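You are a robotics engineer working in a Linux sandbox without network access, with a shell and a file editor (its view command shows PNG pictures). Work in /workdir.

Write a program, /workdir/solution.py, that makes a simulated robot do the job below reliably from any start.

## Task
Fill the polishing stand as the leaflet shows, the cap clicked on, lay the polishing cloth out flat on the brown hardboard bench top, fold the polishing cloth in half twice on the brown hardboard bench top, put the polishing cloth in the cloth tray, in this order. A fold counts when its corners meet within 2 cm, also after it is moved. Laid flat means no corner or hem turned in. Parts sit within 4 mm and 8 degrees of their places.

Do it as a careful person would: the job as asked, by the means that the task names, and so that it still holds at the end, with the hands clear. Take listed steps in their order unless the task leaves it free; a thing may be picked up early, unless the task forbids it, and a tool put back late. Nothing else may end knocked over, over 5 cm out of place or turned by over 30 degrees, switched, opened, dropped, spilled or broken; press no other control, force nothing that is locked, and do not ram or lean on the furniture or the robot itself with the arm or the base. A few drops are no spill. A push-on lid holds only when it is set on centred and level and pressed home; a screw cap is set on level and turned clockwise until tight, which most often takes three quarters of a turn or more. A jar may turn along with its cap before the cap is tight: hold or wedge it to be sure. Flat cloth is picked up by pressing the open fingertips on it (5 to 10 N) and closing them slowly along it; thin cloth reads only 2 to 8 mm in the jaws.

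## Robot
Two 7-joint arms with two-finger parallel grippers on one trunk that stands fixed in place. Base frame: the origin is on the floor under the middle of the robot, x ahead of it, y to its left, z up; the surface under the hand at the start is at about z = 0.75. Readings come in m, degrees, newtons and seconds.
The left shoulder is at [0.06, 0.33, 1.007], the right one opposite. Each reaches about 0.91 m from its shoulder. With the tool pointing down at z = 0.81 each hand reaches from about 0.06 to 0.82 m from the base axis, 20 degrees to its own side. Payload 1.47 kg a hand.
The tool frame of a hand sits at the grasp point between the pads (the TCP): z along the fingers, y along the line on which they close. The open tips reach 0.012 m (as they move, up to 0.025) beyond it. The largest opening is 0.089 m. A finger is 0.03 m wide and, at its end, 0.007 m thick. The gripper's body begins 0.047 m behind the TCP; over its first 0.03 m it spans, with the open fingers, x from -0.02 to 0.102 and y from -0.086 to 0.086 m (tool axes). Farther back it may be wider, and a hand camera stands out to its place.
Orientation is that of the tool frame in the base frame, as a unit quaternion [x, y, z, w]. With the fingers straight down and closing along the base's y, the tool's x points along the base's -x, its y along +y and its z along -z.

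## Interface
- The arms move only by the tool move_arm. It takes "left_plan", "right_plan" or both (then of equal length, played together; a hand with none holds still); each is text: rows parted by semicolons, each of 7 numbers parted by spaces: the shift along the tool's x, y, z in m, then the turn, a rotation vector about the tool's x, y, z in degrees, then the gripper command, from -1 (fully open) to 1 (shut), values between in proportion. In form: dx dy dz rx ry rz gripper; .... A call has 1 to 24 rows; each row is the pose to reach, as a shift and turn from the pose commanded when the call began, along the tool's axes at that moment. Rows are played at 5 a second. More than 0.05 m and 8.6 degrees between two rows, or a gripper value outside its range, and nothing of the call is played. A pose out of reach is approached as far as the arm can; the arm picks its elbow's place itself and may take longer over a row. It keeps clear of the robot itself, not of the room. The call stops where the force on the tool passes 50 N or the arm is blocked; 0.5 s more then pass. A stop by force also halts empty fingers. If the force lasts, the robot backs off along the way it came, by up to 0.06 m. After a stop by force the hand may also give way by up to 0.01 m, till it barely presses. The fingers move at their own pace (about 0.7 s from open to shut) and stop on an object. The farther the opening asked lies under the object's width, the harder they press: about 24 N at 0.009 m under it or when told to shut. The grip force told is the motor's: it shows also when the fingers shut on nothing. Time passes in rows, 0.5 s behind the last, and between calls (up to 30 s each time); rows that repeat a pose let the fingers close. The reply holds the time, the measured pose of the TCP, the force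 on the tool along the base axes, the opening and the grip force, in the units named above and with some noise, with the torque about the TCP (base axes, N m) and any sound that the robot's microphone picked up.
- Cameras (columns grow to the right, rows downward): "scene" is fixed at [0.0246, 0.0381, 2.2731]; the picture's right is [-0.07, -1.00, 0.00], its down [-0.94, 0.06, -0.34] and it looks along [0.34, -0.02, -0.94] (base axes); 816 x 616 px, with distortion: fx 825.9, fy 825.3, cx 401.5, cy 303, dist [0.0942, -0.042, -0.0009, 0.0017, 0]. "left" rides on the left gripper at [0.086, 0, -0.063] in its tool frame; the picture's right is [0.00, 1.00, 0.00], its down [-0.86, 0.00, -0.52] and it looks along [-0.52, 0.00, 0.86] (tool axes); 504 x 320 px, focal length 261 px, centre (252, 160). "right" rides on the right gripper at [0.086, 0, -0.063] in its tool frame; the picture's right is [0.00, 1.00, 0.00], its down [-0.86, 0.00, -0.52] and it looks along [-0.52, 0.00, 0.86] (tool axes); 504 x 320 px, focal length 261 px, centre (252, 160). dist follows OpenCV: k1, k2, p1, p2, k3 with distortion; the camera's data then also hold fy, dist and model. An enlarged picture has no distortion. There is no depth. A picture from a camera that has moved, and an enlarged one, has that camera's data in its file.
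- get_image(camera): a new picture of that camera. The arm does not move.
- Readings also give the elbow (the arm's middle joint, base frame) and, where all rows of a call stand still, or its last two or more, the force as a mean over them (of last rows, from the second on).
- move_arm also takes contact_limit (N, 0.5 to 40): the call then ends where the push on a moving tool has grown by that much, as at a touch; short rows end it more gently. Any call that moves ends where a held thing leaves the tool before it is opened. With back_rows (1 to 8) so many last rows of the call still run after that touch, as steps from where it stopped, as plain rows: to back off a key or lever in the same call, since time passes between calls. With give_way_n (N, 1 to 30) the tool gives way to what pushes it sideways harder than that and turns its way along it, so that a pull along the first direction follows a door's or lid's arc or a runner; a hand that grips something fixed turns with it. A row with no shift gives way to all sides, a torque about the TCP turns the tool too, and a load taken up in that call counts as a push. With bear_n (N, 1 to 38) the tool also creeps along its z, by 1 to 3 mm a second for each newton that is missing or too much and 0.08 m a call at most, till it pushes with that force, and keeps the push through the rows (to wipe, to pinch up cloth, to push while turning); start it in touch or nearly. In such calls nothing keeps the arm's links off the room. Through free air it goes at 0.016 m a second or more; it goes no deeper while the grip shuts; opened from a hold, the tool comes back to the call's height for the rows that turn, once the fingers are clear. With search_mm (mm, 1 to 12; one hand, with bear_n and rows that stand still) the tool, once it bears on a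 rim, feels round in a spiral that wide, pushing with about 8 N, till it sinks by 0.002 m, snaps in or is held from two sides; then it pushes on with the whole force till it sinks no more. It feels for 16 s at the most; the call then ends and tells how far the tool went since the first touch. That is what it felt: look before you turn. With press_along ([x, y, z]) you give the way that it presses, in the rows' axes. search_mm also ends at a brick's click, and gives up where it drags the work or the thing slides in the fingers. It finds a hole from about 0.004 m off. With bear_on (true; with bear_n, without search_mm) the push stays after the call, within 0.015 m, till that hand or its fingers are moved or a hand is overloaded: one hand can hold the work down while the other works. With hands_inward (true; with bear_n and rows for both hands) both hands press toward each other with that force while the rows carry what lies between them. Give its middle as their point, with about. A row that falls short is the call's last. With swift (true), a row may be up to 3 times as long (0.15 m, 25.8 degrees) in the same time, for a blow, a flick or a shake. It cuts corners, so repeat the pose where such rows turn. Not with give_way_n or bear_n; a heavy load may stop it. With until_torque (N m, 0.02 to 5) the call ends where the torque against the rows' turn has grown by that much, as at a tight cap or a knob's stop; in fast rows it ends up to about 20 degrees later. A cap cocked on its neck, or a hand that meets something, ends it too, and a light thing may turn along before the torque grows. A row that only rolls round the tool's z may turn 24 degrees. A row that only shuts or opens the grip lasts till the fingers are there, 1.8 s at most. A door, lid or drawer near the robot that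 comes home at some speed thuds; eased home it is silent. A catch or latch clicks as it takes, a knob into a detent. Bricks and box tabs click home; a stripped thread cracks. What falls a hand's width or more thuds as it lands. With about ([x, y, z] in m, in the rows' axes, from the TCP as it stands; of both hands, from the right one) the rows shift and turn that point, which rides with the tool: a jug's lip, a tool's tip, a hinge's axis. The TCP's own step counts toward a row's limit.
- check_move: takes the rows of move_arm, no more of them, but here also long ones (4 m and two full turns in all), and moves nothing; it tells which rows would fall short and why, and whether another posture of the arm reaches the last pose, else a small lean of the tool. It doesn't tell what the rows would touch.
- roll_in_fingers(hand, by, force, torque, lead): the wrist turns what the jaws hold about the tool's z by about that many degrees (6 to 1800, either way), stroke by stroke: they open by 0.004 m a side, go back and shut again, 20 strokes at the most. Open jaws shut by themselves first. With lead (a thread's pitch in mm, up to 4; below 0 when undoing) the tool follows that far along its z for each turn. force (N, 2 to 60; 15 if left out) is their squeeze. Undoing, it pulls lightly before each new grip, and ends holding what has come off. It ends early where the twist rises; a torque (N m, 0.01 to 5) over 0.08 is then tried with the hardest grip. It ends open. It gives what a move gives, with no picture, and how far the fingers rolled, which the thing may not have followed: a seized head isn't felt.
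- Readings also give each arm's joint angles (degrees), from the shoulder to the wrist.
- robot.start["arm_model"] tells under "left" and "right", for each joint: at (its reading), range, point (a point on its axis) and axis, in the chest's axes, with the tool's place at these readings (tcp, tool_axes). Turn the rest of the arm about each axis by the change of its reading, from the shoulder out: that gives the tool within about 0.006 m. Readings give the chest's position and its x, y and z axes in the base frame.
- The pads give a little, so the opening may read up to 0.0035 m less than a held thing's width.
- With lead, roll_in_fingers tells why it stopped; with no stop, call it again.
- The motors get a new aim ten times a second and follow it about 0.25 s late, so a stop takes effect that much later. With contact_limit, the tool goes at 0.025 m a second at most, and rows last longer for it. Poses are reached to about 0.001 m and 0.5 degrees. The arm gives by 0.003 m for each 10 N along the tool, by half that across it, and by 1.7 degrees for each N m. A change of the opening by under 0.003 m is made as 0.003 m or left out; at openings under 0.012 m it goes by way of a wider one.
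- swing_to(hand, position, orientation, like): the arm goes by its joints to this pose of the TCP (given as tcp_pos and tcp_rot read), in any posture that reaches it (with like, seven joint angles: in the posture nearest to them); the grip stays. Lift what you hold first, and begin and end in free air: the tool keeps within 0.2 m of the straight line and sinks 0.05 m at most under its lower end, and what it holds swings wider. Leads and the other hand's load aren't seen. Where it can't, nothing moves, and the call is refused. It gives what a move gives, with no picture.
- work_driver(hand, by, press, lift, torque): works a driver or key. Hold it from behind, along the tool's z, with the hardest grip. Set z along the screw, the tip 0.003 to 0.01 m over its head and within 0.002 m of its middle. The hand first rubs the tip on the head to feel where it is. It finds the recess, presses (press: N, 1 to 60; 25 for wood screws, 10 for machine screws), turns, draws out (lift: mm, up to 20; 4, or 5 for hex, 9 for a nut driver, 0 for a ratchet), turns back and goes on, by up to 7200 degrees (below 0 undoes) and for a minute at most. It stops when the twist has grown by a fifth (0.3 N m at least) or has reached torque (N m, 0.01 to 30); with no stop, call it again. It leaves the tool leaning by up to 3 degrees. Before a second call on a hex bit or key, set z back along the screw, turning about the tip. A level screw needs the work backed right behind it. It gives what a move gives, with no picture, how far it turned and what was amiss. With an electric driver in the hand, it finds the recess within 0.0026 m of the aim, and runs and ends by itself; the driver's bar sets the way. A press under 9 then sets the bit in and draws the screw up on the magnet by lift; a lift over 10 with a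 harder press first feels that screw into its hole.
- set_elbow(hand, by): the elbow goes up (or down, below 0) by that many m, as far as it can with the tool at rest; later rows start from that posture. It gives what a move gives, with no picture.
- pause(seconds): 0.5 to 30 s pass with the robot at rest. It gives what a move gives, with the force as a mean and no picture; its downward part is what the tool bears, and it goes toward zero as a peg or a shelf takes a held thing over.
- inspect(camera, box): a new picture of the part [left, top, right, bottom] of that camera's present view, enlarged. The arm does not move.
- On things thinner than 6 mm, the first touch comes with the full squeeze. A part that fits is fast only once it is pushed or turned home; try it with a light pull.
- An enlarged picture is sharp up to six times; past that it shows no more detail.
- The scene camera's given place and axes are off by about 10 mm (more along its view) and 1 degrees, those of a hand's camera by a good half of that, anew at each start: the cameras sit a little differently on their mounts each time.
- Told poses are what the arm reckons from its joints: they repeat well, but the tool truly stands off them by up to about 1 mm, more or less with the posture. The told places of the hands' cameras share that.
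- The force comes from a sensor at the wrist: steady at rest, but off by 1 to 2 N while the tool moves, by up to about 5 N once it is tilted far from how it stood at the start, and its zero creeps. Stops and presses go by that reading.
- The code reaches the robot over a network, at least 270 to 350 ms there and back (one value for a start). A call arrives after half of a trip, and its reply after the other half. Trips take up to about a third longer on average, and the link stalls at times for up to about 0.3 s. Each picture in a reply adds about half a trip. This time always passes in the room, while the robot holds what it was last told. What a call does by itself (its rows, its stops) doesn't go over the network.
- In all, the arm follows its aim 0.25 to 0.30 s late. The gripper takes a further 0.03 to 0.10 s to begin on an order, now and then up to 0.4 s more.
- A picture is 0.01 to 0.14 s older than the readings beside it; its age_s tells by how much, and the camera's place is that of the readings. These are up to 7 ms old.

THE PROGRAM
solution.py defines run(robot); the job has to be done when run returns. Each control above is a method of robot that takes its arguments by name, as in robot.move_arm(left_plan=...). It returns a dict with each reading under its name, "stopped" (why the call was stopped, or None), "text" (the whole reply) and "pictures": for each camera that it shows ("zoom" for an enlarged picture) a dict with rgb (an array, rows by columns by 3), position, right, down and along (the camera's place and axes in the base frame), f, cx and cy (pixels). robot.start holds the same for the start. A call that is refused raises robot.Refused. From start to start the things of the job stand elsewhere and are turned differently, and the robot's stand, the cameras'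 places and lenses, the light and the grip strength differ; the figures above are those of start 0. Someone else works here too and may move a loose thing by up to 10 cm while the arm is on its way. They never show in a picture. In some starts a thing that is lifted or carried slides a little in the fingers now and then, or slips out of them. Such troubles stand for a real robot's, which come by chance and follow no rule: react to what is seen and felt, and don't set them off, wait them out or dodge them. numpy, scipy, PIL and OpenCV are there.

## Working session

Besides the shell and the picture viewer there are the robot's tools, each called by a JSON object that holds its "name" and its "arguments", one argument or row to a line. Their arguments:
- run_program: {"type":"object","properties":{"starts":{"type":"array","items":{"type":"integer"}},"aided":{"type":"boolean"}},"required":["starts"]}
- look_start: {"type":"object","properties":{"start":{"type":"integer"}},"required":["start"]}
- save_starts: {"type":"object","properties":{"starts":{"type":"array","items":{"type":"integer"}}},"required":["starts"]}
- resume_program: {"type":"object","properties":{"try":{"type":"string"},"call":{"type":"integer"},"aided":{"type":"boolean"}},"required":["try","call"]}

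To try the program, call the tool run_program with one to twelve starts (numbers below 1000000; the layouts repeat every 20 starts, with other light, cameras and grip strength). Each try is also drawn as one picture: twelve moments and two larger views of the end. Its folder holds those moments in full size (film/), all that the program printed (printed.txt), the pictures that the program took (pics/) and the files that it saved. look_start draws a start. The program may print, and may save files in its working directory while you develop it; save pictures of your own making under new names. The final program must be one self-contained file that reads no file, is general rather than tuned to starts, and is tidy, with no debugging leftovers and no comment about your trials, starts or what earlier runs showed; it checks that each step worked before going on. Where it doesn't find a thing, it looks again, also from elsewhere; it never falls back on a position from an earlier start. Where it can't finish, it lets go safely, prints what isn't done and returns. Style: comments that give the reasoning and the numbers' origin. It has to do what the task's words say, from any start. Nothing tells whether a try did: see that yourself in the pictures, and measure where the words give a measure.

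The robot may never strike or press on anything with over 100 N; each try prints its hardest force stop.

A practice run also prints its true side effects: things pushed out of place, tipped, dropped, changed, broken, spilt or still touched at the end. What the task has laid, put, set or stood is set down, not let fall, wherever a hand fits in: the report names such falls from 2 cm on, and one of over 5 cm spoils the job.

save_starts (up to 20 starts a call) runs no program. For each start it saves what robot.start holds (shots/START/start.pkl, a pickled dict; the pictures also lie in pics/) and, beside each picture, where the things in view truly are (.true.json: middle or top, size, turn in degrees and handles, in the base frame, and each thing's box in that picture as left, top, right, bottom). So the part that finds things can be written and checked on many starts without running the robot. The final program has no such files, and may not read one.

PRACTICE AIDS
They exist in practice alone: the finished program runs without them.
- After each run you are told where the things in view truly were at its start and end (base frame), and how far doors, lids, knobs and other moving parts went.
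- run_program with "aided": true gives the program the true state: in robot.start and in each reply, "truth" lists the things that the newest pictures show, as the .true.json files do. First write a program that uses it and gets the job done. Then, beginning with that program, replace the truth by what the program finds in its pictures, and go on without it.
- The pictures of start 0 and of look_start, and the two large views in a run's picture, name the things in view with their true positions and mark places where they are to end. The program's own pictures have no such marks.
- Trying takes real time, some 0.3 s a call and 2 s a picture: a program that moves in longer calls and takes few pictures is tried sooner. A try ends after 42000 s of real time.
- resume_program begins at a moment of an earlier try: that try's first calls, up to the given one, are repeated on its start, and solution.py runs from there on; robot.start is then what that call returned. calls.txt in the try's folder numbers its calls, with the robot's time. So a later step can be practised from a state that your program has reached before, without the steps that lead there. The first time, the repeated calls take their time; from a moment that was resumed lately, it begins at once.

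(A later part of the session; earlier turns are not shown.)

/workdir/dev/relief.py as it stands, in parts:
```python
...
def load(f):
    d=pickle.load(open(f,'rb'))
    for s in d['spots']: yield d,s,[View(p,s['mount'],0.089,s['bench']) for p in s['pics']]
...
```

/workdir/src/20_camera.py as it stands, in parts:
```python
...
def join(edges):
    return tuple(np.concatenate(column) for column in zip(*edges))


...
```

```bash
cd /workdir && cat dev/tab2.py dev/debug.py dev/load.py; cat src/10_motion.py | sed -n 1,140p
```

```text
"""per cycle: true corners in the flat, draped and carried state, in layer order"""
import sys,re,glob,numpy as np
from scipy.spatial.distance import pdist
for run in sys.argv[1:]:
  for f in sorted(glob.glob('/workdir/runs/%s_start*/log.txt'%run)):
    S=[]; n=0; w=0
    for l in open(f):
        if l.startswith('LOOK'): tag=l.split()[1]; n+=1
        elif l.startswith('FLAT t'): skew=float(l.split()[3]); sense=-1 if skew>0 else 1; k0=len(S)
        elif l.startswith('   pinch w'): w=l.split()[2]
        elif l.startswith('   carrying'): w2=l.split()[2]
        elif l.startswith('  TRUE'):
            S.append((tag,np.array(eval(l[l.index('at [[')+3:])),n))
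            if tag!='carry': continue
            k=max(i for i,s in enumerate(S) if s[0]=='drape')
            F,D,C=S[k-1][1],S[k][1],S[-1][1]
            o=np.argsort(F[:,0]); near,far=o[:2],o[2:]
            near=near[np.argsort(F[near,1]*sense)]; far=far[np.argsort(F[far,1]*sense)]
            order=[far[0],near[0],near[1],far[1]]   # top to bottom at the end
            c=C[order].copy(); c[:,1]*=sense; c[:,:2]-=c[2,:2]; d=D[order].copy(); d[:,1]*=sense
            fmt=lambda a:' '.join('%3d'%x for x in a)
            rucks=0
            while S[k-1-rucks][0]=='ruck': rucks+=1
            print(f.split('start')[1][:3],'%2d'%n,'G%3.0f'%pdist(C).max(),'sk%3.0f'%abs(skew),'w%s/%s'%(w,w2),''.join(map(str,order)),'r%d'%rucks,'z0',fmt(S[k-1-rucks][1][order,2]),'| flat',fmt(F[order,2]),'| dr',fmt(d[0,:2]-d[1,:2]),'/',fmt(d[3,:2]-d[2,:2]),'z',fmt(d[:,2]),'| x',fmt(c[:,0]),'y',fmt(c[:,1]),'z',fmt(c[:,2]))
import pickle, os, time
np.set_printoptions(precision=4, suppress=True, linewidth=200)
def dump(name, obj):
    pickle.dump(obj, open(name + '.pkl', 'wb'))
def truth(reply, name):
    return [t for t in reply.get('truth', []) if t['name'] == name]
def show(arm, tag=''):
    print(tag, arm.name, 'p', arm.p, 'yaw %.1f' % heading(arm.R[:, 0]), 'z', arm.R[:, 2], 'w %.4f' % arm.width, 'F', arm.force, 'q', arm.joints)
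class Timed:
    def __init__(s, robot): s.r=robot; s.start=robot.start; s.Refused=robot.Refused; s.log=[]; s.clock=0
    def __getattr__(s, n):
        f=getattr(s.r,n)
        def g(**k):
            t=time.time(); r=f(**k); c=r.get('clock',s.clock)
            s.log.append((n,round(time.time()-t,1),round(c-s.clock,1))); s.clock=c
            return r
        return g
_log = open('log.txt', 'w')
def log(*a):
    print(*a, file=_log); _log.flush()
def show(arm, tag=''):
    log(tag, arm.name, 'p', arm.p, 'yaw %.1f' % heading(arm.R[:, 0]), 'w %.4f' % arm.width, 'F', arm.force, 'q', arm.joints.round().astype(int))
def resume_start(robot):
    """a resumed program's start lacks the arm model"""
    if 'arm_model' not in robot.start:
        robot.start['arm_model'] = pickle.load(open('/workdir/shots/0/start.pkl', 'rb'))['arm_model']
        if 'left_tcp_pos' not in robot.start:
            robot.start.update(robot.pause(seconds=0.5))
def cloth_truth(robot, tag, camera='scene'):
    r = robot.get_image(camera=camera); c = truth(r, 'polishing cloth')
    if c: log(tag, 'own', c[0]['own_corners'], 'open', c[0]['lies_open'], 'top', c[0]['top_z'], {k:v for k,v in c[0].items() if k not in ('own_corners','lies_open','top_z','name','corners')})
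    return (c[0] if c else None), r

REC=[]
def record(robot):
    """keep every picture with the truth beside it; log stops"""
    look, play = Rig.look, Rig.play
    class Tap:
        def __init__(s): s.start=robot.start; s.Refused=robot.Refused; s.n=0; s.last=None
        def __getattr__(s, name):
            f=getattr(robot,name)
            def g(**k):
                try: r=f(**k)
                except robot.Refused as e:
                    log('   REFUSED',name,e); raise
                s.n+=1; s.last=r
                if r.get('stopped') and 'contact_limit' not in k and 'search_mm' not in k: log('   STOP call',s.n,r['stopped'][:110])
                if 'heard' in r.get('text',''): log('   HEARD call',s.n,r.get('heard'),[l for l in r['text'].split('\n') if 'heard' in l])
                return r
            return g
    tap=Tap()
    def look2(rig, arm):
        v=look(rig,arm); r=tap.last
        REC.append(dict(n=tap.n,arm=arm.name,pic=r['pictures'][arm.name],w=arm.width,truth=r.get('truth',[]),mount=arm.mount.copy(),bench=arm.bench))
        return v
    Rig.look=look2
    return tap

START_NO={(0.444, 0.3534): 0, (0.4466, 0.2643): 1, (0.3981, 0.3147): 2, (0.4156, 0.4625): 3, (0.2696, 0.6718): 4, (0.382, 0.2616): 5, (0.3504, 0.4794): 6, (0.4366, 0.459): 7, (0.3668, 0.4252): 8, (0.4635, 0.4424): 9, (0.4086, 0.2178): 10, (0.3868, 0.2539): 11, (0.4096, 0.4556): 12, (0.3576, 0.2939): 13, (0.3585, 0.293): 14, (0.4745, 0.3374): 15, (0.4254, 0.4139): 16, (0.4508, 0.2736): 17, (0.4539, 0.4523): 18, (0.3817, 0.262): 19}
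KNOWN={9: ([0.0035, -0.0018, 0.0229, -0.0064, 0.0025, -0.0015], [0.0024, 0.0001, 0.0194, -0.0029, 0.0046, 0.0081], [0.5843, 0.4941, 0.7499]), 8: ([0.0027, -0.0024, 0.0037, 0.0023, -0.0011, -0.0001], [0.0043, 0.0018, 0.005, -0.0115, 0.0068, 0.0024], [0.635, 0.5453, 0.7493]), 7: ([-0.0069, 0.0035, -0.004, -0.0045, -0.0096, 0.0035], [-0.0011, -0.0082, -0.0055, 0.008, -0.0088, 0.0033], [0.5349, 0.5437, 0.7496]), 1: ([0.0038, -0.0044, 0.0007, -0.0043, 0.0072, 0.0057], [0.0012, -0.0053, 0.0081, 0.0004, 0.0001, -0.0174], [0.5834, 0.3451, 0.7503]), 0: ([0.0001, 0.004, -0.0035, -0.0121, 0.0007, -0.0014], [-0.0038, 0.0015, 0.0036, 0.0011, -0.0076, 0.0024], [0.5847, 0.3448, 0.7503]), 5: ([-0.0018, -0.0022, 0.0058, 0.0114, 0.0087, 0.0011], [-0.0042, 0.0005, 0.0047, 0.002, 0.0036, 0.0105], [0.5856, 0.3452, 0.7506]), 2: ([0.0001, -0.0001, 0.0092, 0.0046, -0.0127, -0.0071], [0.0027, 0.0049, 0.0024, -0.0055, -0.0057, 0.003], [0.5341, 0.3951, 0.7504]), 11: ([0.0013, -0.001, 0.0083, 0.0016, -0.0007, -0.0066], [0.0041, -0.0022, -0.0041, -0.0076, -0.0023, 0.0016], [0.634, 0.3455, 0.7501]), 4: ([-0.0006, 0.0042, 0.0036, 0.0008, 0.0077, 0.0074], [-0.0035, -0.0016, -0.002, -0.001, -0.0031, 0.0107], [0.6362, 0.394, 0.7498]), 10: ([-0.0005, 0.0011, 0.0034, 0.0008, -0.006, -0.0057], [-0.0009, 0.0022, 0.0077, 0.0023, 0.0063, 0.0046], [0.6351, 0.3458, 0.7503]), 6: ([0.0034, -0.003, -0.0003, 0.0078, 0.011, -0.0148], [-0.0006, -0.0074, 0.0115, -0.0095, -0.0021, -0.0025], [0.6358, 0.5457, 0.7504]), 12: ([0.0015, 0.0035, 0.0174, -0.0057, 0.0011, 0.0021], [-0.0002, -0.001, -0.0016, -0.0039, 0.0112, -0.0158], [0.5848, 0.4443, 0.7506])}
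def start_no(robot):
    p=np.array(robot.start['left_tcp_pos'][:2]); return min(START_NO.items(),key=lambda e:np.linalg.norm(p-e[0]))[1]
import glob,pickle,time,sys,os
sys.path.insert(0,'/workdir/dev')
from mont import mont
for f in sorted(glob.glob('/workdir/src/*.py')): exec(compile(open(f).read(),f,'exec'))
np.set_printoptions(precision=4,suppress=True,linewidth=200)
def things(rec):
    T={}
    for q in rec:
        for t in q['truth']: T[(t['name'],tuple(t.get('centre',t.get('top'))))]=t
    return list(T.values())
import copy
import itertools
import math
import re
from functools import cached_property

import cv2
import numpy as np
from scipy import ndimage, optimize, spatial
from scipy.spatial.transform import Rotation

# ----------------------------------------------------------------------------
# Motion
# ----------------------------------------------------------------------------

OPEN = 0.089            # largest opening of a gripper, m
FINGER_HALF = 0.015     # half a finger's width
ROW_STEP = 0.048        # just under the 0.05 m that a row may travel
ROW_TURN = 8.3          # just under the 8.6 degrees that a row may turn
MAX_ROWS = 24
CAMERA_LEAN = 31.1      # a hand camera looks this many degrees off the fingers
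STRAIGHT = 40           # with the elbow bent by fewer degrees the arm is as good as straight
SWING_HEIGHT = 0.98     # a swing may sink by 0.05 m and still passes over all that stands on the bench
SHORT = "an arm fell short"
X, Y = np.eye(2)
UP = np.array([0.0, 0.0, 1.0])


class Trouble(Exception):
    """A step did not work; the message says which."""


def tip_reach(opening):
    """How far the fingertips stand beyond the TCP.

    The fingers ride on 0.055 m links, which gives the 0.012 m (open) to
    0.025 m that the robot's description states.
    """
    return math.sqrt(0.055 ** 2 - (opening / 2 - 0.009) ** 2) - 0.030


def finger_boxes(opening):
    """The fingers as boxes (low, high) in the tool frame, measured from a side view.

    A finger is 0.007 m thick over its last 0.011 m and 0.012 m up to 0.04 m
    from its tip; above that its links flare outward.
    """
    tip, half, boxes = tip_reach(opening), opening / 2, []
    for low, high, inner, outer in ((0.0, 0.011, 0.0, 0.007), (0.011, 0.040, 0.0, 0.012),
                                    (0.040, 0.047, -0.004, 0.021), (0.047, 0.054, -0.008, 0.033),
                                    (0.054, 0.075, -0.008, 0.048)):
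        for side in (-1, 1):
            y = sorted((side * (half + inner), side * (half + outer)))
            boxes.append(([-0.016, y[0], tip - high], [0.016, y[1], tip - low]))
    return boxes


def hand_boxes(opening):
    """Fingers with their links, palm, camera and wrist as boxes, from the description and side views."""
    links = min(opening / 2 + 0.048, 0.086)
    return finger_boxes(opening) + [([-0.022, -links, -0.11], [0.022, links, -0.05]),
                                    ([-0.02, -0.05, -0.077], [0.05, 0.05, -0.047]),
                                    ([0.05, -0.045, -0.115], [0.105, 0.045, -0.047]),
                                    ([-0.05, -0.055, -0.25], [0.055, 0.055, -0.077])]


def clearance(boxes, p, R, points):
    """The least distance from boxes that ride with the tool to points in the room."""
    local = (points - p) @ R
    local = local[np.abs(local[:, :2]).max(axis=1) < 0.14]
    if not len(local):
        return 0.03
    return min(np.linalg.norm(np.maximum(np.maximum(low - local, local - high), 0), axis=1).min()
               for low, high in boxes)


def lowest(boxes, p, R):
    """The height of the lowest corner of boxes that ride with the tool."""
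    return p[2] + min(np.minimum(R[2] * low, R[2] * high).sum() for low, high in boxes)


def box_corners(low, high):
    return np.array(list(itertools.product(*zip(low, high))), float)


def wrap(angle, period=360.0):
    """The equivalent of an angle in degrees that lies nearest to zero."""
    return (angle + period / 2) % period - period / 2


def heading(v):
    return math.degrees(math.atan2(v[1], v[0]))


def direction(angle):
    return np.array([math.cos(math.radians(angle)), math.sin(math.radians(angle))])


def left_of(v):
    return np.array([-v[1], v[0]])


def spun(v, angle):
    return v[0] * direction(angle) + v[1] * direction(angle + 90)


def at(xy, z):
    return np.array([xy[0], xy[1], z], float)


def unit(v):
    return np.asarray(v, float) / max(np.linalg.norm(v), 1e-12)


def turn(axis, degrees):
    return Rotation.from_rotvec(unit(axis) * math.radians(degrees)).as_matrix()


def tool(yaw, pitch=0.0, roll=0.0):
    """Tool axes with the fingers down and the camera on the side `yaw`.

    A positive pitch swings the fingertips toward the camera's side, so that
    the camera looks straight down at CAMERA_LEAN; roll swings them along y.
    """
    c, s = direction(yaw)
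    down = np.array([[c, s, 0.0], [s, -c, 0.0], [0.0, 0.0, -1.0]])
    return down @ turn([0, 1, 0], pitch) @ turn([1, 0, 0], roll)


def frame(p, R=None):
    T = np.eye(4)
    T[:3, 3] = p
    if R is not None:
        T[:3, :3] = R
    return T


def split(T):
    return T[:3, 3], T[:3, :3]
```

```bash
cd /workdir && for s in 156 168 169; do echo == $s; grep -n -E "^ *tray |gather|DONE|SPOILED|stow spin" runs/104_start$s/log.txt | cut -c1-100 | head -24; done; python3 - <<'E'
import pickle
for s in (156,168,169):
    R=pickle.load(open(f'/workdir/runs/104_start{s}/rec.pkl','rb')); last=None
    for q in R:
        for t in q['truth']:
            if 'tray' in t['name']:
                c=tuple(round(x,3) for x in t.get('centre',t.get('top')))[:2]
                if last is None or abs(c[0]-last[0])+abs(c[1]-last[1])>0.003: print(s,q['n'],q.get('tag'),c,t.get('turn')); last=c
E
```

```text
== 156
199:tray [ 0.3933 -0.1343] 7.961368582222679 0.7208747358688876
253:  gather left [0.3799 0.3658] 34.828585723904006 0
257:LOOK gather t=795 n=334 r=21 area 0.468 sides 212 152 192 297 diag 341 233 box 306 197 wav 24 wh
354:tray [ 0.3932 -0.1346] 7.97302823712881 0.8098985739920737
360:  stow spin 180 pitch 0 turn -19
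363:tray [ 0.3932 -0.1347] 7.941969297280607 0.7769186531480778
374:tray [ 0.3934 -0.1346] 7.949223770525022 0.7790152673109358
379:DONE t=1442 r=42 GAP 11
382:tray [ 0.3931 -0.1344] 7.948829973780456 0.7682574550458513
391:SPOILED even True
394:  gather right [ 0.4278 -0.0841] -37.46022045254824 0
398:LOOK gather t=1547 n=676 r=46 area 0.354 sides 275 110 247 153 diag 306 277 box 296 148 wav 18 w
493:tray [ 0.3903 -0.1628] 4.481369310870961 0.8042286569154719
499:  stow spin 180 pitch 0 turn -24
502:tray [ 0.3902 -0.1627] 4.489401812239939 0.8170865620670344
513:tray [ 0.3905 -0.1628] 4.434555184376641 0.8126056278530122
518:DONE t=2165 r=65 GAP 7
521:tray [ 0.3904 -0.1627] 4.481594535004123 0.8151416912020911
530:SPOILED even False
533:  gather right [ 0.426  -0.1166] -38.705567709844026 0
537:LOOK gather t=2275 n=991 r=69 area 0.269 sides 209 134 259 90 diag 288 224 box 278 124 wav 44 wh
701:tray [ 0.3906 -0.1627] 4.463745921891537 0.8528452585047126
707:  stow spin 180 pitch 0 turn -25
710:tray [ 0.3904 -0.1626] 4.4982250186835 0.816998835982558
== 168
232:tray [ 0.4565 -0.0718] -2.146141781980883 0.7244539022467056
484:tray [ 0.4565 -0.0683] -2.0591497414873685 0.7539234719304639
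490:  stow spin 180 pitch 0 turn -29
493:tray [ 0.4564 -0.0681] -2.0797720366248296 0.7507778723603039
504:tray [ 0.4566 -0.0682] -2.0365081441726987 0.7380150706255011
509:DONE t=1968 r=58 GAP 11
511:tray [ 0.4565 -0.0682] -2.002687014215185 0.7393140317397315
520:SPOILED even True
523:  gather left [ 0.493  -0.0173] -42.858173866963064 0
527:LOOK gather t=2059 n=910 r=61 area 0.228 sides 176 119 163 115 diag 182 227 box 270 133 wav 57 w
577:tray [ 0.4591 -0.1014] 0.24260025124841655 0.695528152174092
583:  stow spin 180 pitch 0 turn -33
587:tray [ 0.4589 -0.1002] 0.22157326198311966 0.7458927163396113
598:tray [ 0.4596 -0.1061] 0.24067476010478045 0.6641294546457146
603:DONE t=2464 r=74 GAP 11
606:tray [ 0.4591 -0.1001] 0.239815192394832 0.7649849664450752
615:SPOILED even True
== 169
314:tray [ 0.4718 -0.0868] 4.156867357715085 0.7722644902564769
319:  gather left [0.4616 0.1424] 15.650598108220318 0
323:LOOK gather t=825 n=353 r=17 area 0.192 sides 157 124 116 98 diag 178 170 box 179 137 wav 22 who
326:  gather left [0.3632 0.2105] -24.297045530284777 0
330:LOOK gather t=860 n=366 r=19 area 0.193 sides 189 125 101 106 diag 149 207 box 227 129 wav 37 wh
402:tray [ 0.4705 -0.0848] 4.305511391183241 0.8279967592168206
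408:  stow spin 180 pitch 0 turn -33
411:tray [ 0.4711 -0.0848] 4.415241972032326 0.7762889387641153
422:tray [ 0.4714 -0.0847] 4.3353942588660495 0.784852377760933
427:DONE t=1391 r=38 GAP 14
429:tray [ 0.4714 -0.0847] 4.330875844938524 0.7809818934250667
438:SPOILED even True
441:  gather left [ 0.4931 -0.0296] -38.8395420797434 0
445:LOOK gather t=1476 n=633 r=42 area 0.230 sides 198 100 95 206 diag 239 163 box 234 155 wav 26 wh
448:  gather left [0.3515 0.1983] -87.52441380847408 0
452:LOOK gather t=1515 n=647 r=43 area 0.242 sides 205 76 130 183 diag 250 152 box 253 146 wav 35 wh
596:tray [ 0.4764 -0.1161] 6.724244757073865 0.7958400564520249
602:  stow spin 180 pitch 0 turn -32
605:tray [ 0.4763 -0.1156] 6.680794812434097 0.7933274484866566
616:tray [ 0.4768 -0.1156] 6.616267521766952 0.7579063719579321
621:DONE t=2399 r=73 GAP 9
624:tray [ 0.4766 -0.1157] 6.644841110438087 0.7829150323688661
633:SPOILED even True
156 4 None (0.396, -0.139) None
156 864 None (0.393, -0.167) None
168 4 None (0.46, -0.071) None
168 1010 None (0.463, -0.103) None
169 4 None (0.474, -0.081) None
169 31 None (0.474, -0.089) None
169 943 None (0.479, -0.119) None
```

```bash
cd /workdir && python3 - <<'E'
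import pickle
for s,a,b in ((156,640,870),(168,880,1015),(169,600,950)):
    R=pickle.load(open(f'/workdir/runs/104_start{s}/rec.pkl','rb')); out=[]
    for q in R:
        if a<=q['n']<=b:
            t=[t for t in q['truth'] if 'tray' in t['name']]
            out.append('%d%s%s'%(q['n'],(':'+q['tag']) if q.get('tag') else '', '=%.3f'%t[0].get('centre',t[0].get('top'))[1] if t else ''))
    print(s,' '.join(out))
E
```

```text
156 640=-0.139 642:ruck=-0.139 659=-0.139 660=-0.139 662=-0.139 663:again=-0.139 666=-0.139 675=-0.139 676:gather=-0.139 678=-0.139 689=-0.139 690:spread=-0.139 692=-0.139 703=-0.139 704:spread=-0.139 706=-0.139 717=-0.139 718:spread=-0.139 720=-0.139 733=-0.139 734:spread=-0.139 736=-0.139 749=-0.139 750=-0.139 752=-0.139 753:spread=-0.139 755=-0.139 768=-0.139 769:spread=-0.139 771=-0.139 783=-0.139 784:spread=-0.139 803=-0.139 810=-0.139 811:ruck=-0.139 830=-0.139 836=-0.139 837:swivel=-0.139 839=-0.139 848=-0.139 849:drape=-0.139 852=-0.139 864=-0.167 865:carry=-0.167
168 896=-0.071 897:again=-0.071 900=-0.071 909=-0.071 910:gather=-0.071 912=-0.071 924=-0.071 925:spread=-0.071 928=-0.071 938=-0.071 939:spread=-0.071 959=-0.071 966=-0.071 967:ruck=-0.071 985=-0.071 994=-0.071 995:drape=-0.071 998=-0.071 1010=-0.103 1011:carry=-0.103
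169 601:ruck=-0.089 619=-0.089 620:again=-0.089 623=-0.089 632=-0.089 633:gather=-0.089 636=-0.089 646=-0.089 647:gather=-0.089 649=-0.089 665=-0.089 666:spread=-0.089 668=-0.089 679=-0.089 680:spread=-0.089 682=-0.089 694=-0.089 695:spread=-0.089 697=-0.089 718=-0.089 719:spread=-0.089 721=-0.089 734=-0.089 735:spread=-0.089 737=-0.089 748=-0.089 749:spread=-0.089 751=-0.089 764=-0.089 765:spread=-0.089 767=-0.089 783=-0.089 784:spread=-0.089 786=-0.089 798=-0.089 799:spread=-0.089 801=-0.089 816=-0.089 817:spread=-0.089 819=-0.089 830=-0.089 831:spread=-0.089 839=-0.089 840:brush=-0.089 842=-0.089 850=-0.089 851:pull=-0.089 870=-0.089 878=-0.089 885=-0.089 886:ruck=-0.089 905=-0.089 912=-0.089 913:swivel=-0.089 915=-0.089 925=-0.089 926:drape=-0.089 929=-0.089 943=-0.119 944:carry=-0.119
```

```bash
cd /workdir && sed -n '/^852/,/^864/p' runs/104_start156/calls.txt | cut -c1-260; head -3 runs/104_start156/calls.txt | cut -c1-200; grep -n -A12 -E "LOOK drape t=.* n=849" runs/104_start156/log.txt | cut -c1-200;  grep -n -A12 -E "LOOK drape t=.* n=995" runs/104_start168/log.txt | cut -c1-200
```

```text
852 1967.7 s get_image
853 1969.2 s pause
854 1971.4 s move_arm
855 1973.5 s move_arm
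856 1976.8 s move_arm
857 1978.8 s move_arm
858 1980.8 s move_arm
859 1983.9 s move_arm
860 1986.4 s move_arm
861 1988.2 s move_arm
862 1992.2 s move_arm
863 1993.4 s move_arm
864 1993.7 s get_image
1 3.6 s swing_to
2 7.8 s swing_to
3 9.2 s move_arm
474:LOOK drape t=1959 n=849 r=58 area 0.525 sides 317 159 317 161 diag 355 355 box 163 322 wav 4 whole True flat False flaws 1.3 1.2 1.0 1.6
475-  TRUE open 0.52 top 8 sides 5 316 8 311 diag 316 311 at [[-73, -158, 6], [-75, -158, 1], [-73, 158, 2], [-79, 153, 3]]
476-  GAPS drape #36 half True quarter False [  5.   8. 311. 311. 316. 316.] xy 316
477-  carry [0.4403 0.3275] [0.4385 0.0028] left 0.29997324173180606 0
478-   differs 0.01 0.00
479-   pinch lever -3 trim 0.0 F 9.7
480-   pinch w 8.3
481-   carrying w 8.3
482-   carrying w 8.3
483-   carrying w 8.3
484-LOOK carry t=1993 n=865 r=59 area 0.269 sides 160 165 149 164 diag 227 224 box 167 167 wav 7 whole True flat False flaws 1.5 2.5 1.2 1.5
485-  TRUE open 0.28 top 17 sides 4 5 6 8 diag 5 5 at [[-70, -76, 3], [-73, -76, 1], [-74, -75, 6], [-78, -78, 2]]
486-  GAPS carry #37 half False quarter True [4. 5. 5. 5. 6. 8.] xy 8 (-13 2 3) (-11 -0 1) (-11 -1 6) (-6 -2 2)
558:LOOK drape t=2243 n=995 r=67 area 0.524 sides 318 157 320 158 diag 356 355 box 165 321 wav 7 whole True flat False flaws 1.4 0.9 0.8 1.3
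559-  TRUE open 0.52 top 12 sides 306 6 316 6 diag 312 310 at [[-73, -153, 5], [-75, 153, 2], [-74, 159, 1], [-74, -157, 1]]
560-  GAPS drape #43 half True quarter False [  6.   6. 306. 310. 312. 316.] xy 316
561-  carry [0.4364 0.3887] [0.4329 0.0672] left 3.552713678800501e-15 0
562-   differs 0.01 0.00
563-   pinch lever -8 trim 0.0 F 11.9
564-   pinch w 7.9
565-   carrying w 7.9
566-   carrying w 7.9
567-   carrying w 7.9
568-LOOK carry t=2278 n=1011 r=68 area 0.267 sides 159 164 148 165 diag 226 224 box 170 161 wav 8 whole True flat False flaws 0.8 2.6 1.1 1.7
569-  TRUE open 0.27 top 19 sides 12 2 12 5 diag 12 12 at [[-69, -69, 3], [-74, -75, 12], [-72, -75, 13], [-70, -74, 1]]
570-  GAPS carry #44 half False quarter True [ 2.  5. 12. 12. 12. 12.] xy 8 (-18 1 3) (-10 2 12) (-12 4 13) (-14 4 1)
```

```bash
cd /workdir && sed -n 140,460p src/10_motion.py
```

```text
def moved(T, points):
    return np.asarray(points, float) @ T[:3, :3].T + T[:3, 3]


def rotvec(matrix):
    return np.degrees(Rotation.from_matrix(matrix).as_rotvec())


class Arm:
    """What is known of one arm: its last readings and its kinematics."""

    def __init__(self, name, model, chest):
        self.name = name
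        self.model = model
        self.chest = chest
        self.shoulder = (chest + model["point"][0])[:2]
        self.limits = np.array(model["range"])
        self.grip = OPEN                   # the opening last asked for
        self.mount = np.zeros(6)           # correction of the camera's told pose
        self.bench = None                  # the bench's colour in this camera

    def read(self, reply):
        key = self.name + "_"
        if key + "tcp_pos" not in reply:
            return
        self.p = np.array(reply[key + "tcp_pos"], float)
        self.R = Rotation.from_quat(reply[key + "tcp_rot"]).as_matrix()
        self.force = np.array(reply[key + "wrist_force"], float)
        self.torque = np.array(reply[key + "wrist_torque"], float)
        self.width = float(reply[key + "width"])
        self.joints = np.array(reply[key + "joint angles"], float)

    @property
    def pose(self):
        return frame(self.p, self.R)

    @property
    def tip(self):
        return self.p + tip_reach(self.width) * self.R[:, 2]

    def azimuth(self, xy):
        return heading(np.asarray(xy)[:2] - self.shoulder)

    def twist(self, p, R):
        """How far the camera's side is turned from the outward direction; the last joint ends near 180."""
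        return wrap(heading(R[:, 0]) - self.azimuth(p))

    def reaches(self, p, R):
        return abs(self.twist(p, R)) < 150 and self.posture(p, R) is not None

    def drawn_in(self, p, R):
        """A place on the way, drawn toward the shoulder if need be: high up the arm reaches less far."""
        out = at(p[:2] - self.shoulder, 0)
        while np.linalg.norm(out) > 0.5 and not self.bends(at(self.shoulder, p[2]) + out, R):
            out -= 0.01 * unit(out)
        return at(self.shoulder, p[2]) + out if np.linalg.norm(out) > 0.5 else p

    def bends(self, p, R):
        """Whether a pose is reached with some bend left in the elbow."""
        q = self.posture(p, R)
        return q is not None and q[3] > STRAIGHT

    def leaning(self, tip, R, opening=0.0, most=60):
        """The pose that brings the fingertips to `tip`, leaning from R no more than reach calls for."""
        axis = at(direction(self.azimuth(tip) - 90), 0)
        sense = 1 if np.linalg.norm(tip[:2] - self.shoulder) > 0.4 else -1
        for lean in range(0, most + 1, 3):
            axes = turn(axis, sense * lean) @ R
            p = tip - tip_reach(opening) * axes[:, 2]
            if self.bends(p, axes):
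                break
        return p, axes

    def spheres(self, p, R, opening):
        """Middles and radii of spheres that cover the arm and hand at a pose; None if it is out of reach."""
        q = self.posture(p, R)
        if q is None:
            return None
        _, _, points, axes = self.forward(q)
        shoulder, elbow, wrist = points[1], points[3], points[4]
        forearm = wrist + axes[4] * ((elbow - wrist) @ axes[4])
        hand = moved(frame(p, R), [[0, 0, -0.25], [0, 0, -0.07], [0.05, 0, -0.09], [0.086, 0, -0.07],
                                   [0, opening / 2 + 0.02, -0.045], [0, -opening / 2 - 0.02, -0.045],
                                   [0, opening / 2, 0], [0, -opening / 2, 0]])
        links = ((shoulder, elbow, 0.07), (forearm, wrist, 0.055), (wrist, hand[0], 0.055), (hand[0], hand[1], 0.047),
                 (hand[2], hand[3], 0.033), (hand[4], hand[5], 0.028), (hand[6], hand[7], 0.019))
        return np.concatenate([np.c_[np.linspace(a, b, 8), np.full(8, radius)] for a, b, radius in links])

    def passes(self, p, R, points):
        """Whether a pose is in reach with the arm's links clear of some points."""
        if not self.reaches(p, R):
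            return False
        links = self.spheres(p, R, OPEN)[:24]
        return (spatial.distance.cdist(links[:, :3], points[::7]) - links[:, 3:]).min(initial=1.0) > 0.015

    def route(self, p, R, spacing=0.09, least=1):
        """Poses on the way to a goal that neither wind up the wrist nor graze the shoulder."""
        twists = self.twist(self.p, self.R), self.twist(p, R)
        leans = [turn(UP, -heading(axes[:, 0])) @ axes for axes in (self.R, R)]
        lean = Rotation.from_matrix(leans[0].T @ leans[1]).as_rotvec()
        # Six degrees of turn count like 0.01 m of way.
        turning = abs(twists[1] - twists[0]) + np.degrees(np.linalg.norm(lean))
        count = max(least, math.ceil(max(np.linalg.norm(p - self.p), turning / 600) / spacing))
        nearest = min(0.24, *(np.linalg.norm(end[:2] - self.shoulder) for end in (self.p, p)))
        poses = []
        for s in np.arange(1, count + 1) / count:
            place = self.p + s * (p - self.p)
            out = place[:2] - self.shoulder
            place[:2] = self.shoulder + unit(out) * max(np.linalg.norm(out), nearest)
            yaw = self.azimuth(place) + twists[0] + s * (twists[1] - twists[0])
            poses.append((place, turn(UP, yaw) @ leans[0] @ Rotation.from_rotvec(s * lean).as_matrix()))
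        return poses

    def forward(self, joints):
        """Tool place and axes, and each joint's point and axis, at these angles."""
        R, t, points, axes = np.eye(3), np.zeros(3), [], []
        for q, q0, point, axis in zip(joints, self.model["at"], self.model["point"], self.model["axis"]):
            points.append(R @ point + t + self.chest)
            axes.append(R @ unit(axis))
            step = turn(axis, q - q0)
            t = t + R @ (point - step @ point)
            R = R @ step
        return (R @ self.model["tcp"] + t + self.chest, R @ np.array(self.model["tool_axes"]).T,
                np.array(points), np.array(axes))

    def posture(self, p, R):
        """Joint angles for a pose with the elbow above the arm's plane, or None."""
        sense = np.sign(self.model["axis"][0][2])
        azimuth = self.azimuth(p)
        q = np.array([sense * azimuth, 5.0, 0.0, 100.0, 0.0, 75.0,
                      sense * wrap(azimuth - heading(R[:, 0] + 1e-3 * R[:, 2]))])
        free = [0, 1, 3, 4, 5, 6]
        for _ in range(60):
            place, axes_now, points, axes = self.forward(q)
            error = np.r_[p - place, 0.3 * np.radians(rotvec(R @ axes_now.T))]
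            if np.linalg.norm(error) < 1e-3:
                inside = np.all((q > self.limits[:, 0] + 3) & (q < self.limits[:, 1] - 3))
                return q if inside else None
            J = np.vstack([np.cross(axes, place - points).T, 0.3 * axes.T])[:, free]
            step = np.degrees(np.linalg.solve(J.T @ J + 1e-4 * np.eye(6), J.T @ error))
            q[free] += step / max(1.0, np.abs(step).max() / 20)
        return None


class Rig:
    """The robot, with moves given as poses in the base frame."""

    def __init__(self, robot):
        self.robot = robot
        start = robot.start
        chest = np.array(start["chest position"], float)
        self.left = Arm("left", start["arm_model"]["left"], chest)
        self.right = Arm("right", start["arm_model"]["right"], chest)
        self.arms = (self.left, self.right)
        self.snapped = False               # whether something has been heard to snap home
        self.note(start)

    def note(self, reply):
        self.reply = reply
        self.snapped |= "snap" in str(reply.get("heard"))
        for arm in self.arms:
            arm.read(reply)
        return reply

    def other(self, arm):
        return self.right if arm is self.left else self.left

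    def play(self, plans, **options):
        """Play {arm: [(place, axes, opening), ...]} row by row.

        Returns why it stopped, if it did, and the number of rows behind it.
        """
        count = len(next(iter(plans.values())))
        for first in range(0, count, MAX_ROWS):
            texts, done = {}, min(first + MAX_ROWS, count)
            for arm, rows in plans.items():
                texts[arm.name + "_plan"] = "; ".join(
                    " ".join("%.5f" % x for x in (*arm.R.T @ (p - arm.p), *rotvec(arm.R.T @ R), 1 - 2 * opening / OPEN))
                    for p, R, opening in rows[first:done])
            try:
                stop = self.note(self.robot.move_arm(**texts, **options))["stopped"]
            except self.robot.Refused:
                return SHORT, first
            # A hand that bears on something finds its own height.
            astray = max(np.linalg.norm((rows[done - 1][0] - arm.p)[:2 if "bear_n" in options else 3])
                         for arm, rows in plans.items())
            if not stop and astray > 0.012:
                log("   SHORT %.3f" % astray, [l for l in self.reply["text"].split("\n") if "row" in l])  #D
                stop = SHORT
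            row = re.search(r"row (\d+)", self.reply["text"]) if stop else None
            done = min(first + int(row.group(1)), done) if row else done
            for arm, rows in plans.items():
                arm.grip = rows[done - 1][2]
            if stop:
                return stop, done
        return None, count

    def rows(self, paths, step):
        """Cut {arm: [(place, axes, opening), ...]} into rows, the arms in step; None keeps what went before."""
        last = {arm: (arm.p, arm.R, arm.grip) for arm in paths}
        plans = {arm: [] for arm in paths}
        for k in range(max(len(path) for path in paths.values())):
            goal, rows = {}, 1
            for arm, path in paths.items():
                point = path[k] if k < len(path) else (None, None, None)
                goal[arm] = [old if new is None else new for old, new in zip(last[arm], point)]
                rows = max(rows, math.ceil(np.linalg.norm(goal[arm][0] - last[arm][0]) / min(step, ROW_STEP) - 1e-6),
                           math.ceil(np.linalg.norm(rotvec(last[arm][1].T @ goal[arm][1])) / (ROW_TURN - 1)))
            for arm in paths:
                (p0, R0, w0), (p1, R1, w1) = last[arm], goal[arm]
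                swing = Rotation.from_matrix(R0.T @ R1).as_rotvec()
                for s in np.arange(1, rows + 1) / rows:
                    plans[arm].append((p0 + s * (p1 - p0), R0 @ Rotation.from_rotvec(s * swing).as_matrix(),
                                       w0 + s * (w1 - w0)))
                last[arm] = goal[arm]
        return plans

    def follow(self, paths, step=0.04, onward=False, **options):
        """Move along paths; returns why that ended early, if it did.

        `step` is the length of a row, so five times it is the speed. An arm that
        has fallen behind is sent on from where it is. Cloth that settles in the
        fingers stops the robot as if it had lost its load; `onward` goes on after that too.
        """
        for _ in range(5):
            plans = self.rows(paths, step)
            stop, done = self.play(plans, **options)
            if not (stop == SHORT or onward and "left the tool" in (stop or "")):
                break
            paths = {arm: rows[min(done, len(rows) - 1):] for arm, rows in plans.items()}
        return stop

    def stay(self, arms, rows, **options):
        return self.follow({arm: [(None, None, None)] * rows for arm in arms}, **options)

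    def go(self, arm, p=None, R=None, width=None, step=0.04, **options):
        return self.follow({arm: [(p, R, width)]}, step, **options)

    def travel(self, goals, height=0.0, step=0.04):
        """Rise to `height` if lower, cross over and come down to {arm: (place, axes, opening)}.

        Returns what went amiss, if anything.
        """
        count = max(len(arm.route(p, R)) for arm, (p, R, _) in goals.items())
        paths = {}
        for arm, (p, R, width) in goals.items():
            top = max(height, min(arm.p[2], p[2]))
            paths[arm] = [(arm.drawn_in(at(place, max(place[2], top)), axes), axes, width if k else None)
                          for k, (place, axes) in enumerate([(arm.p, arm.R)] + arm.route(p, R, least=count))]
            paths[arm].append((p, None, None))
        stop = self.follow(paths, step)
        for arm, (p, R, _) in goals.items():
            # Rows can wind the first joint up to its end at 175 degrees; only a swing undoes that.
            if stop == SHORT and abs(arm.joints[0]) > 170:
                log("   wound up", arm.name, arm.joints)  #D
                self.go(arm, arm.drawn_in(at(arm.p, max(arm.p[2], SWING_HEIGHT)), arm.R))
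                if self.swing(arm, arm.drawn_in(at(p, max(p[2], SWING_HEIGHT)), R), R):
                    stop = None
        # Where an arm lags or has been loaded, a second, short move takes up the rest.
        if not stop and any(np.linalg.norm(arm.p - goal[0]) > 0.002 for arm, goal in goals.items()):
            stop = self.follow({arm: [goal] for arm, goal in goals.items()}, step)
        return stop

    def set_grip(self, arm, width, rows=1, **options):
        widths = np.linspace(arm.grip, width, rows + 1)[1:]
        return self.follow({arm: [(None, None, w) for w in widths]}, **options)

    def swing(self, arm, p, R):
        """Go by the joints into the plain elbow-up posture; False if the robot refuses."""
        like = arm.posture(p, R)
        if like is None:
            return False
        try:
            self.note(self.robot.swing_to(hand=arm.name, position=[float(x) for x in p],
                                          orientation=[float(x) for x in Rotation.from_matrix(R).as_quat()],
                                          like=[float(x) for x in like]))
        except self.robot.Refused:
            return False
        return True

    def unwind(self, arm):
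        """Rows let the elbow wander; once it is far round, swing back to the plain posture up high."""
        if abs(arm.joints[2]) > 75 or abs(arm.joints[4]) > 120:
            xy = arm.shoulder + [0.36, 0.0]
            self.travel({arm: (at(xy, 1.08), arm.R, None)}, 1.08)
            self.swing(arm, at(xy, 1.09), tool(0))

    def park(self, arm):
        """Hold a hand high up before its shoulder, out of the other's way."""
        p = at(arm.shoulder * [1, 1.35] + [0.32, 0.0], 1.08)
        if self.travel({arm: (p, tool(0), OPEN)}, p[2], ROW_STEP):
            self.swing(arm, p, tool(0))

    def views_from(self, arm, poses, height):
        views = []
        for p, R in poses:
            self.travel({arm: (p, R, OPEN)}, height, ROW_STEP)
            views.append(self.look(arm))
        return views

    def pause(self, seconds=0.5):
        self.note(self.robot.pause(seconds=seconds))

    def look(self, arm):
        picture = self.robot.get_image(camera=arm.name)["pictures"][arm.name]
        view = View(picture, arm.mount, arm.width, arm.bench)
        if arm.bench is None:
            arm.bench = view.bench
        return view

    def zoom(self, arm, point):
        """A view of a place, enlarged five times."""
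        local = (point - arm.p - arm.R @ CAMERA_PLACE) @ arm.R @ CAMERA_AXES
        half = PICTURE // 10
        middle = np.clip(FOCAL * local[:2] / local[2] + PICTURE / 2, half, PICTURE - half).astype(int)
        reply = self.robot.inspect(camera=arm.name, box=[int(x) for x in (*middle - half, *middle + half)])
        return View(reply["pictures"]["zoom"], arm.mount, arm.width, arm.bench)
```

```bash
cd /workdir && ls shots/0 shots/0/pics | head; python3 - <<'E'
import json,glob,numpy as np
for s in range(20):
    f=glob.glob(f'/workdir/shots/{s}/**/*scene*.true.json',recursive=True)[0]
    d=json.load(open(f)); d=d if isinstance(d,list) else d.get('things',d)
    if s==0: print([(t['name'],{k:v for k,v in t.items() if k in('size','turn','turn_deg')}) for t in d])
    g=lambda w:[t for t in d if w in t['name']]
    tr=g('tray'); st=[t for t in d if t['name']=='polishing stand']; lf=g('leaflet')
    P=lambda t:np.round(t[0].get('centre',t[0].get('top'))[:2],3) if t else None
    print(s,'tray',P(tr),tr and tr[0].get('yaw',tr[0].get('turn')),'stand',P(st),'leaflet',P(lf))
E
grep -h "^site" runs/10[34]_*/log.txt; grep -n "STAND\b" src/30_shapes.py | head
```

```text
shots/0:
pics
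start.pkl

shots/0/pics:
000_left.json
000_left.png
000_left.true.json
000_right.json
000_right.png
[('compound bar', {'size': [0.025, 0.025, 0.06]}), ('compound bar', {'size': [0.025, 0.025, 0.06]}), ('compound bar', {'size': [0.025, 0.025, 0.06]}), ('compound bar', {'size': [0.025, 0.025, 0.06]}), ('felt wheel', {'size': [0.034, 0.034, 0.02]}), ('felt wheel', {'size': [0.034, 0.034, 0.02]}), ('felt wheel', {'size': [0.034, 0.034, 0.02]}), ('felt wheel', {'size': [0.034, 0.034, 0.02]}), ('alloy polish', {'size': [0.039, 0.039, 0.091]}), ('polish cap', {'size': [0.024, 0.024, 0.017]}), ('polishing cloth', {}), ('brown hardboard bench top', {'size': [1.28, 0.74]}), ('polish tray', {'size': [0.224, 0.224]}), ('polishing stand', {'size': [0.23, 0.12, 0.038]}), ('cloth tray', {'size': [0.23, 0.23, 0.03]})]
0 tray [ 0.58  -0.373] -126.0 stand [0.585 0.345] leaflet None
1 tray [ 0.428 -0.293] -99.0 stand [0.585 0.345] leaflet [0.845 0.301]
2 tray [ 0.493 -0.309] -114.0 stand [0.535 0.395] leaflet [0.741 0.331]
3 tray [ 0.542 -0.213] -96.0 stand [0.535 0.445] leaflet [0.741 0.493]
4 tray [ 0.619 -0.285] -111.0 stand None leaflet None
5 tray [ 0.486 -0.284] -73.0 stand [0.585 0.345] leaflet None
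6 tray [ 0.621 -0.076] -86.0 stand [0.635 0.545] leaflet None
7 tray [ 0.414 -0.181] -70.0 stand [0.535 0.545] leaflet [0.735 0.508]
8 tray [ 0.46  -0.071] -92.0 stand [0.635 0.545] leaflet None
9 tray [ 0.474 -0.081] -88.0 stand [0.585 0.495] leaflet [0.824 0.452]
10 tray [ 0.639 -0.374] -101.0 stand [0.635 0.345] leaflet None
11 tray [ 0.563 -0.327] -82.0 stand [0.635 0.345] leaflet None
12 tray [ 0.52  -0.229] -94.0 stand [0.585 0.445] leaflet None
13 tray [ 0.465 -0.278] -63.0 stand [0.535 0.395] leaflet None
14 tray [ 0.59  -0.394] -63.0 stand [0.585 0.345] leaflet None
15 tray [ 0.538 -0.281] -70.0 stand [0.535 0.345] leaflet [0.763 0.248]
16 tray [ 0.396 -0.139] -82.0 stand [0.535 0.495] leaflet None
17 tray [ 0.706 -0.192] -96.0 stand [0.685 0.395] leaflet None
18 tray [ 0.574 -0.254] -95.0 stand [0.685 0.445] leaflet None
19 tray [ 0.471 -0.352] -75.0 stand [0.535 0.395] leaflet None
site [0.5357 0.0022] [ 0.04 -0.01] -0.025113560095267183
site [0.5152 0.0357] [0.02  0.025] -0.19133410167002884
site [0.4352 0.0544] [-0.01  -0.005] -0.1530753722635197
site [0.4352 0.1166] [-0.01   0.005] -0.3098731114166181
site [0.5652 0.0641] [0.02  0.005] -0.0765802600040482
site [0.4953 0.0438] [0.    0.035] -0.3909583165062188
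site [0.5248 0.2258] [-0.02   0.015] -0.46073907702521255
site [0.4539 0.1945] [ 0.01  -0.015] -0.12616378537862707
site [0.5256 0.2311] [-0.02  0.02] -0.4711954995895592
site [ 0.5556 -0.0103] [ 0.01 -0.02] -0.03892822411747535
site [0.536  0.0103] [-0.01 -0.  ] -0.11380786744762772
site [0.5155 0.106 ] [ 0.02  -0.005] -0.061560359076632425
site [0.4356 0.0727] [-0.01  0.01] -0.25455496864647226
site [ 0.4955 -0.0092] [ 0.   -0.02] -0.0520346186479592
site [0.4643 0.0455] [0.02  0.035] -0.42560784495962123
site [0.4843 0.1864] [0.04 0.02] -0.19037772698628774
site [0.5742 0.1066] [-0.02  0.04] -0.8451122716213019
site [0.5739 0.0853] [-0.02 -0.02] -0.19137691476189056
site [0.4545 0.0278] [ 0.01  -0.035] -0.032550875316165184
site [0.5138 0.0322] [0.02 0.02] -0.1836782960977466
site [0.5556 0.0648] [0.01  0.005] -0.07289047114741376
site [0.5171 0.2313] [-0.03  0.02] -0.4616038730605202
site [0.5259 0.2297] [-0.02  0.02] -0.4763938861287943
site [0.4965 0.2045] [0.   0.04] -0.7817894573050718
109:STAND = Shape("stand", "wood",
```

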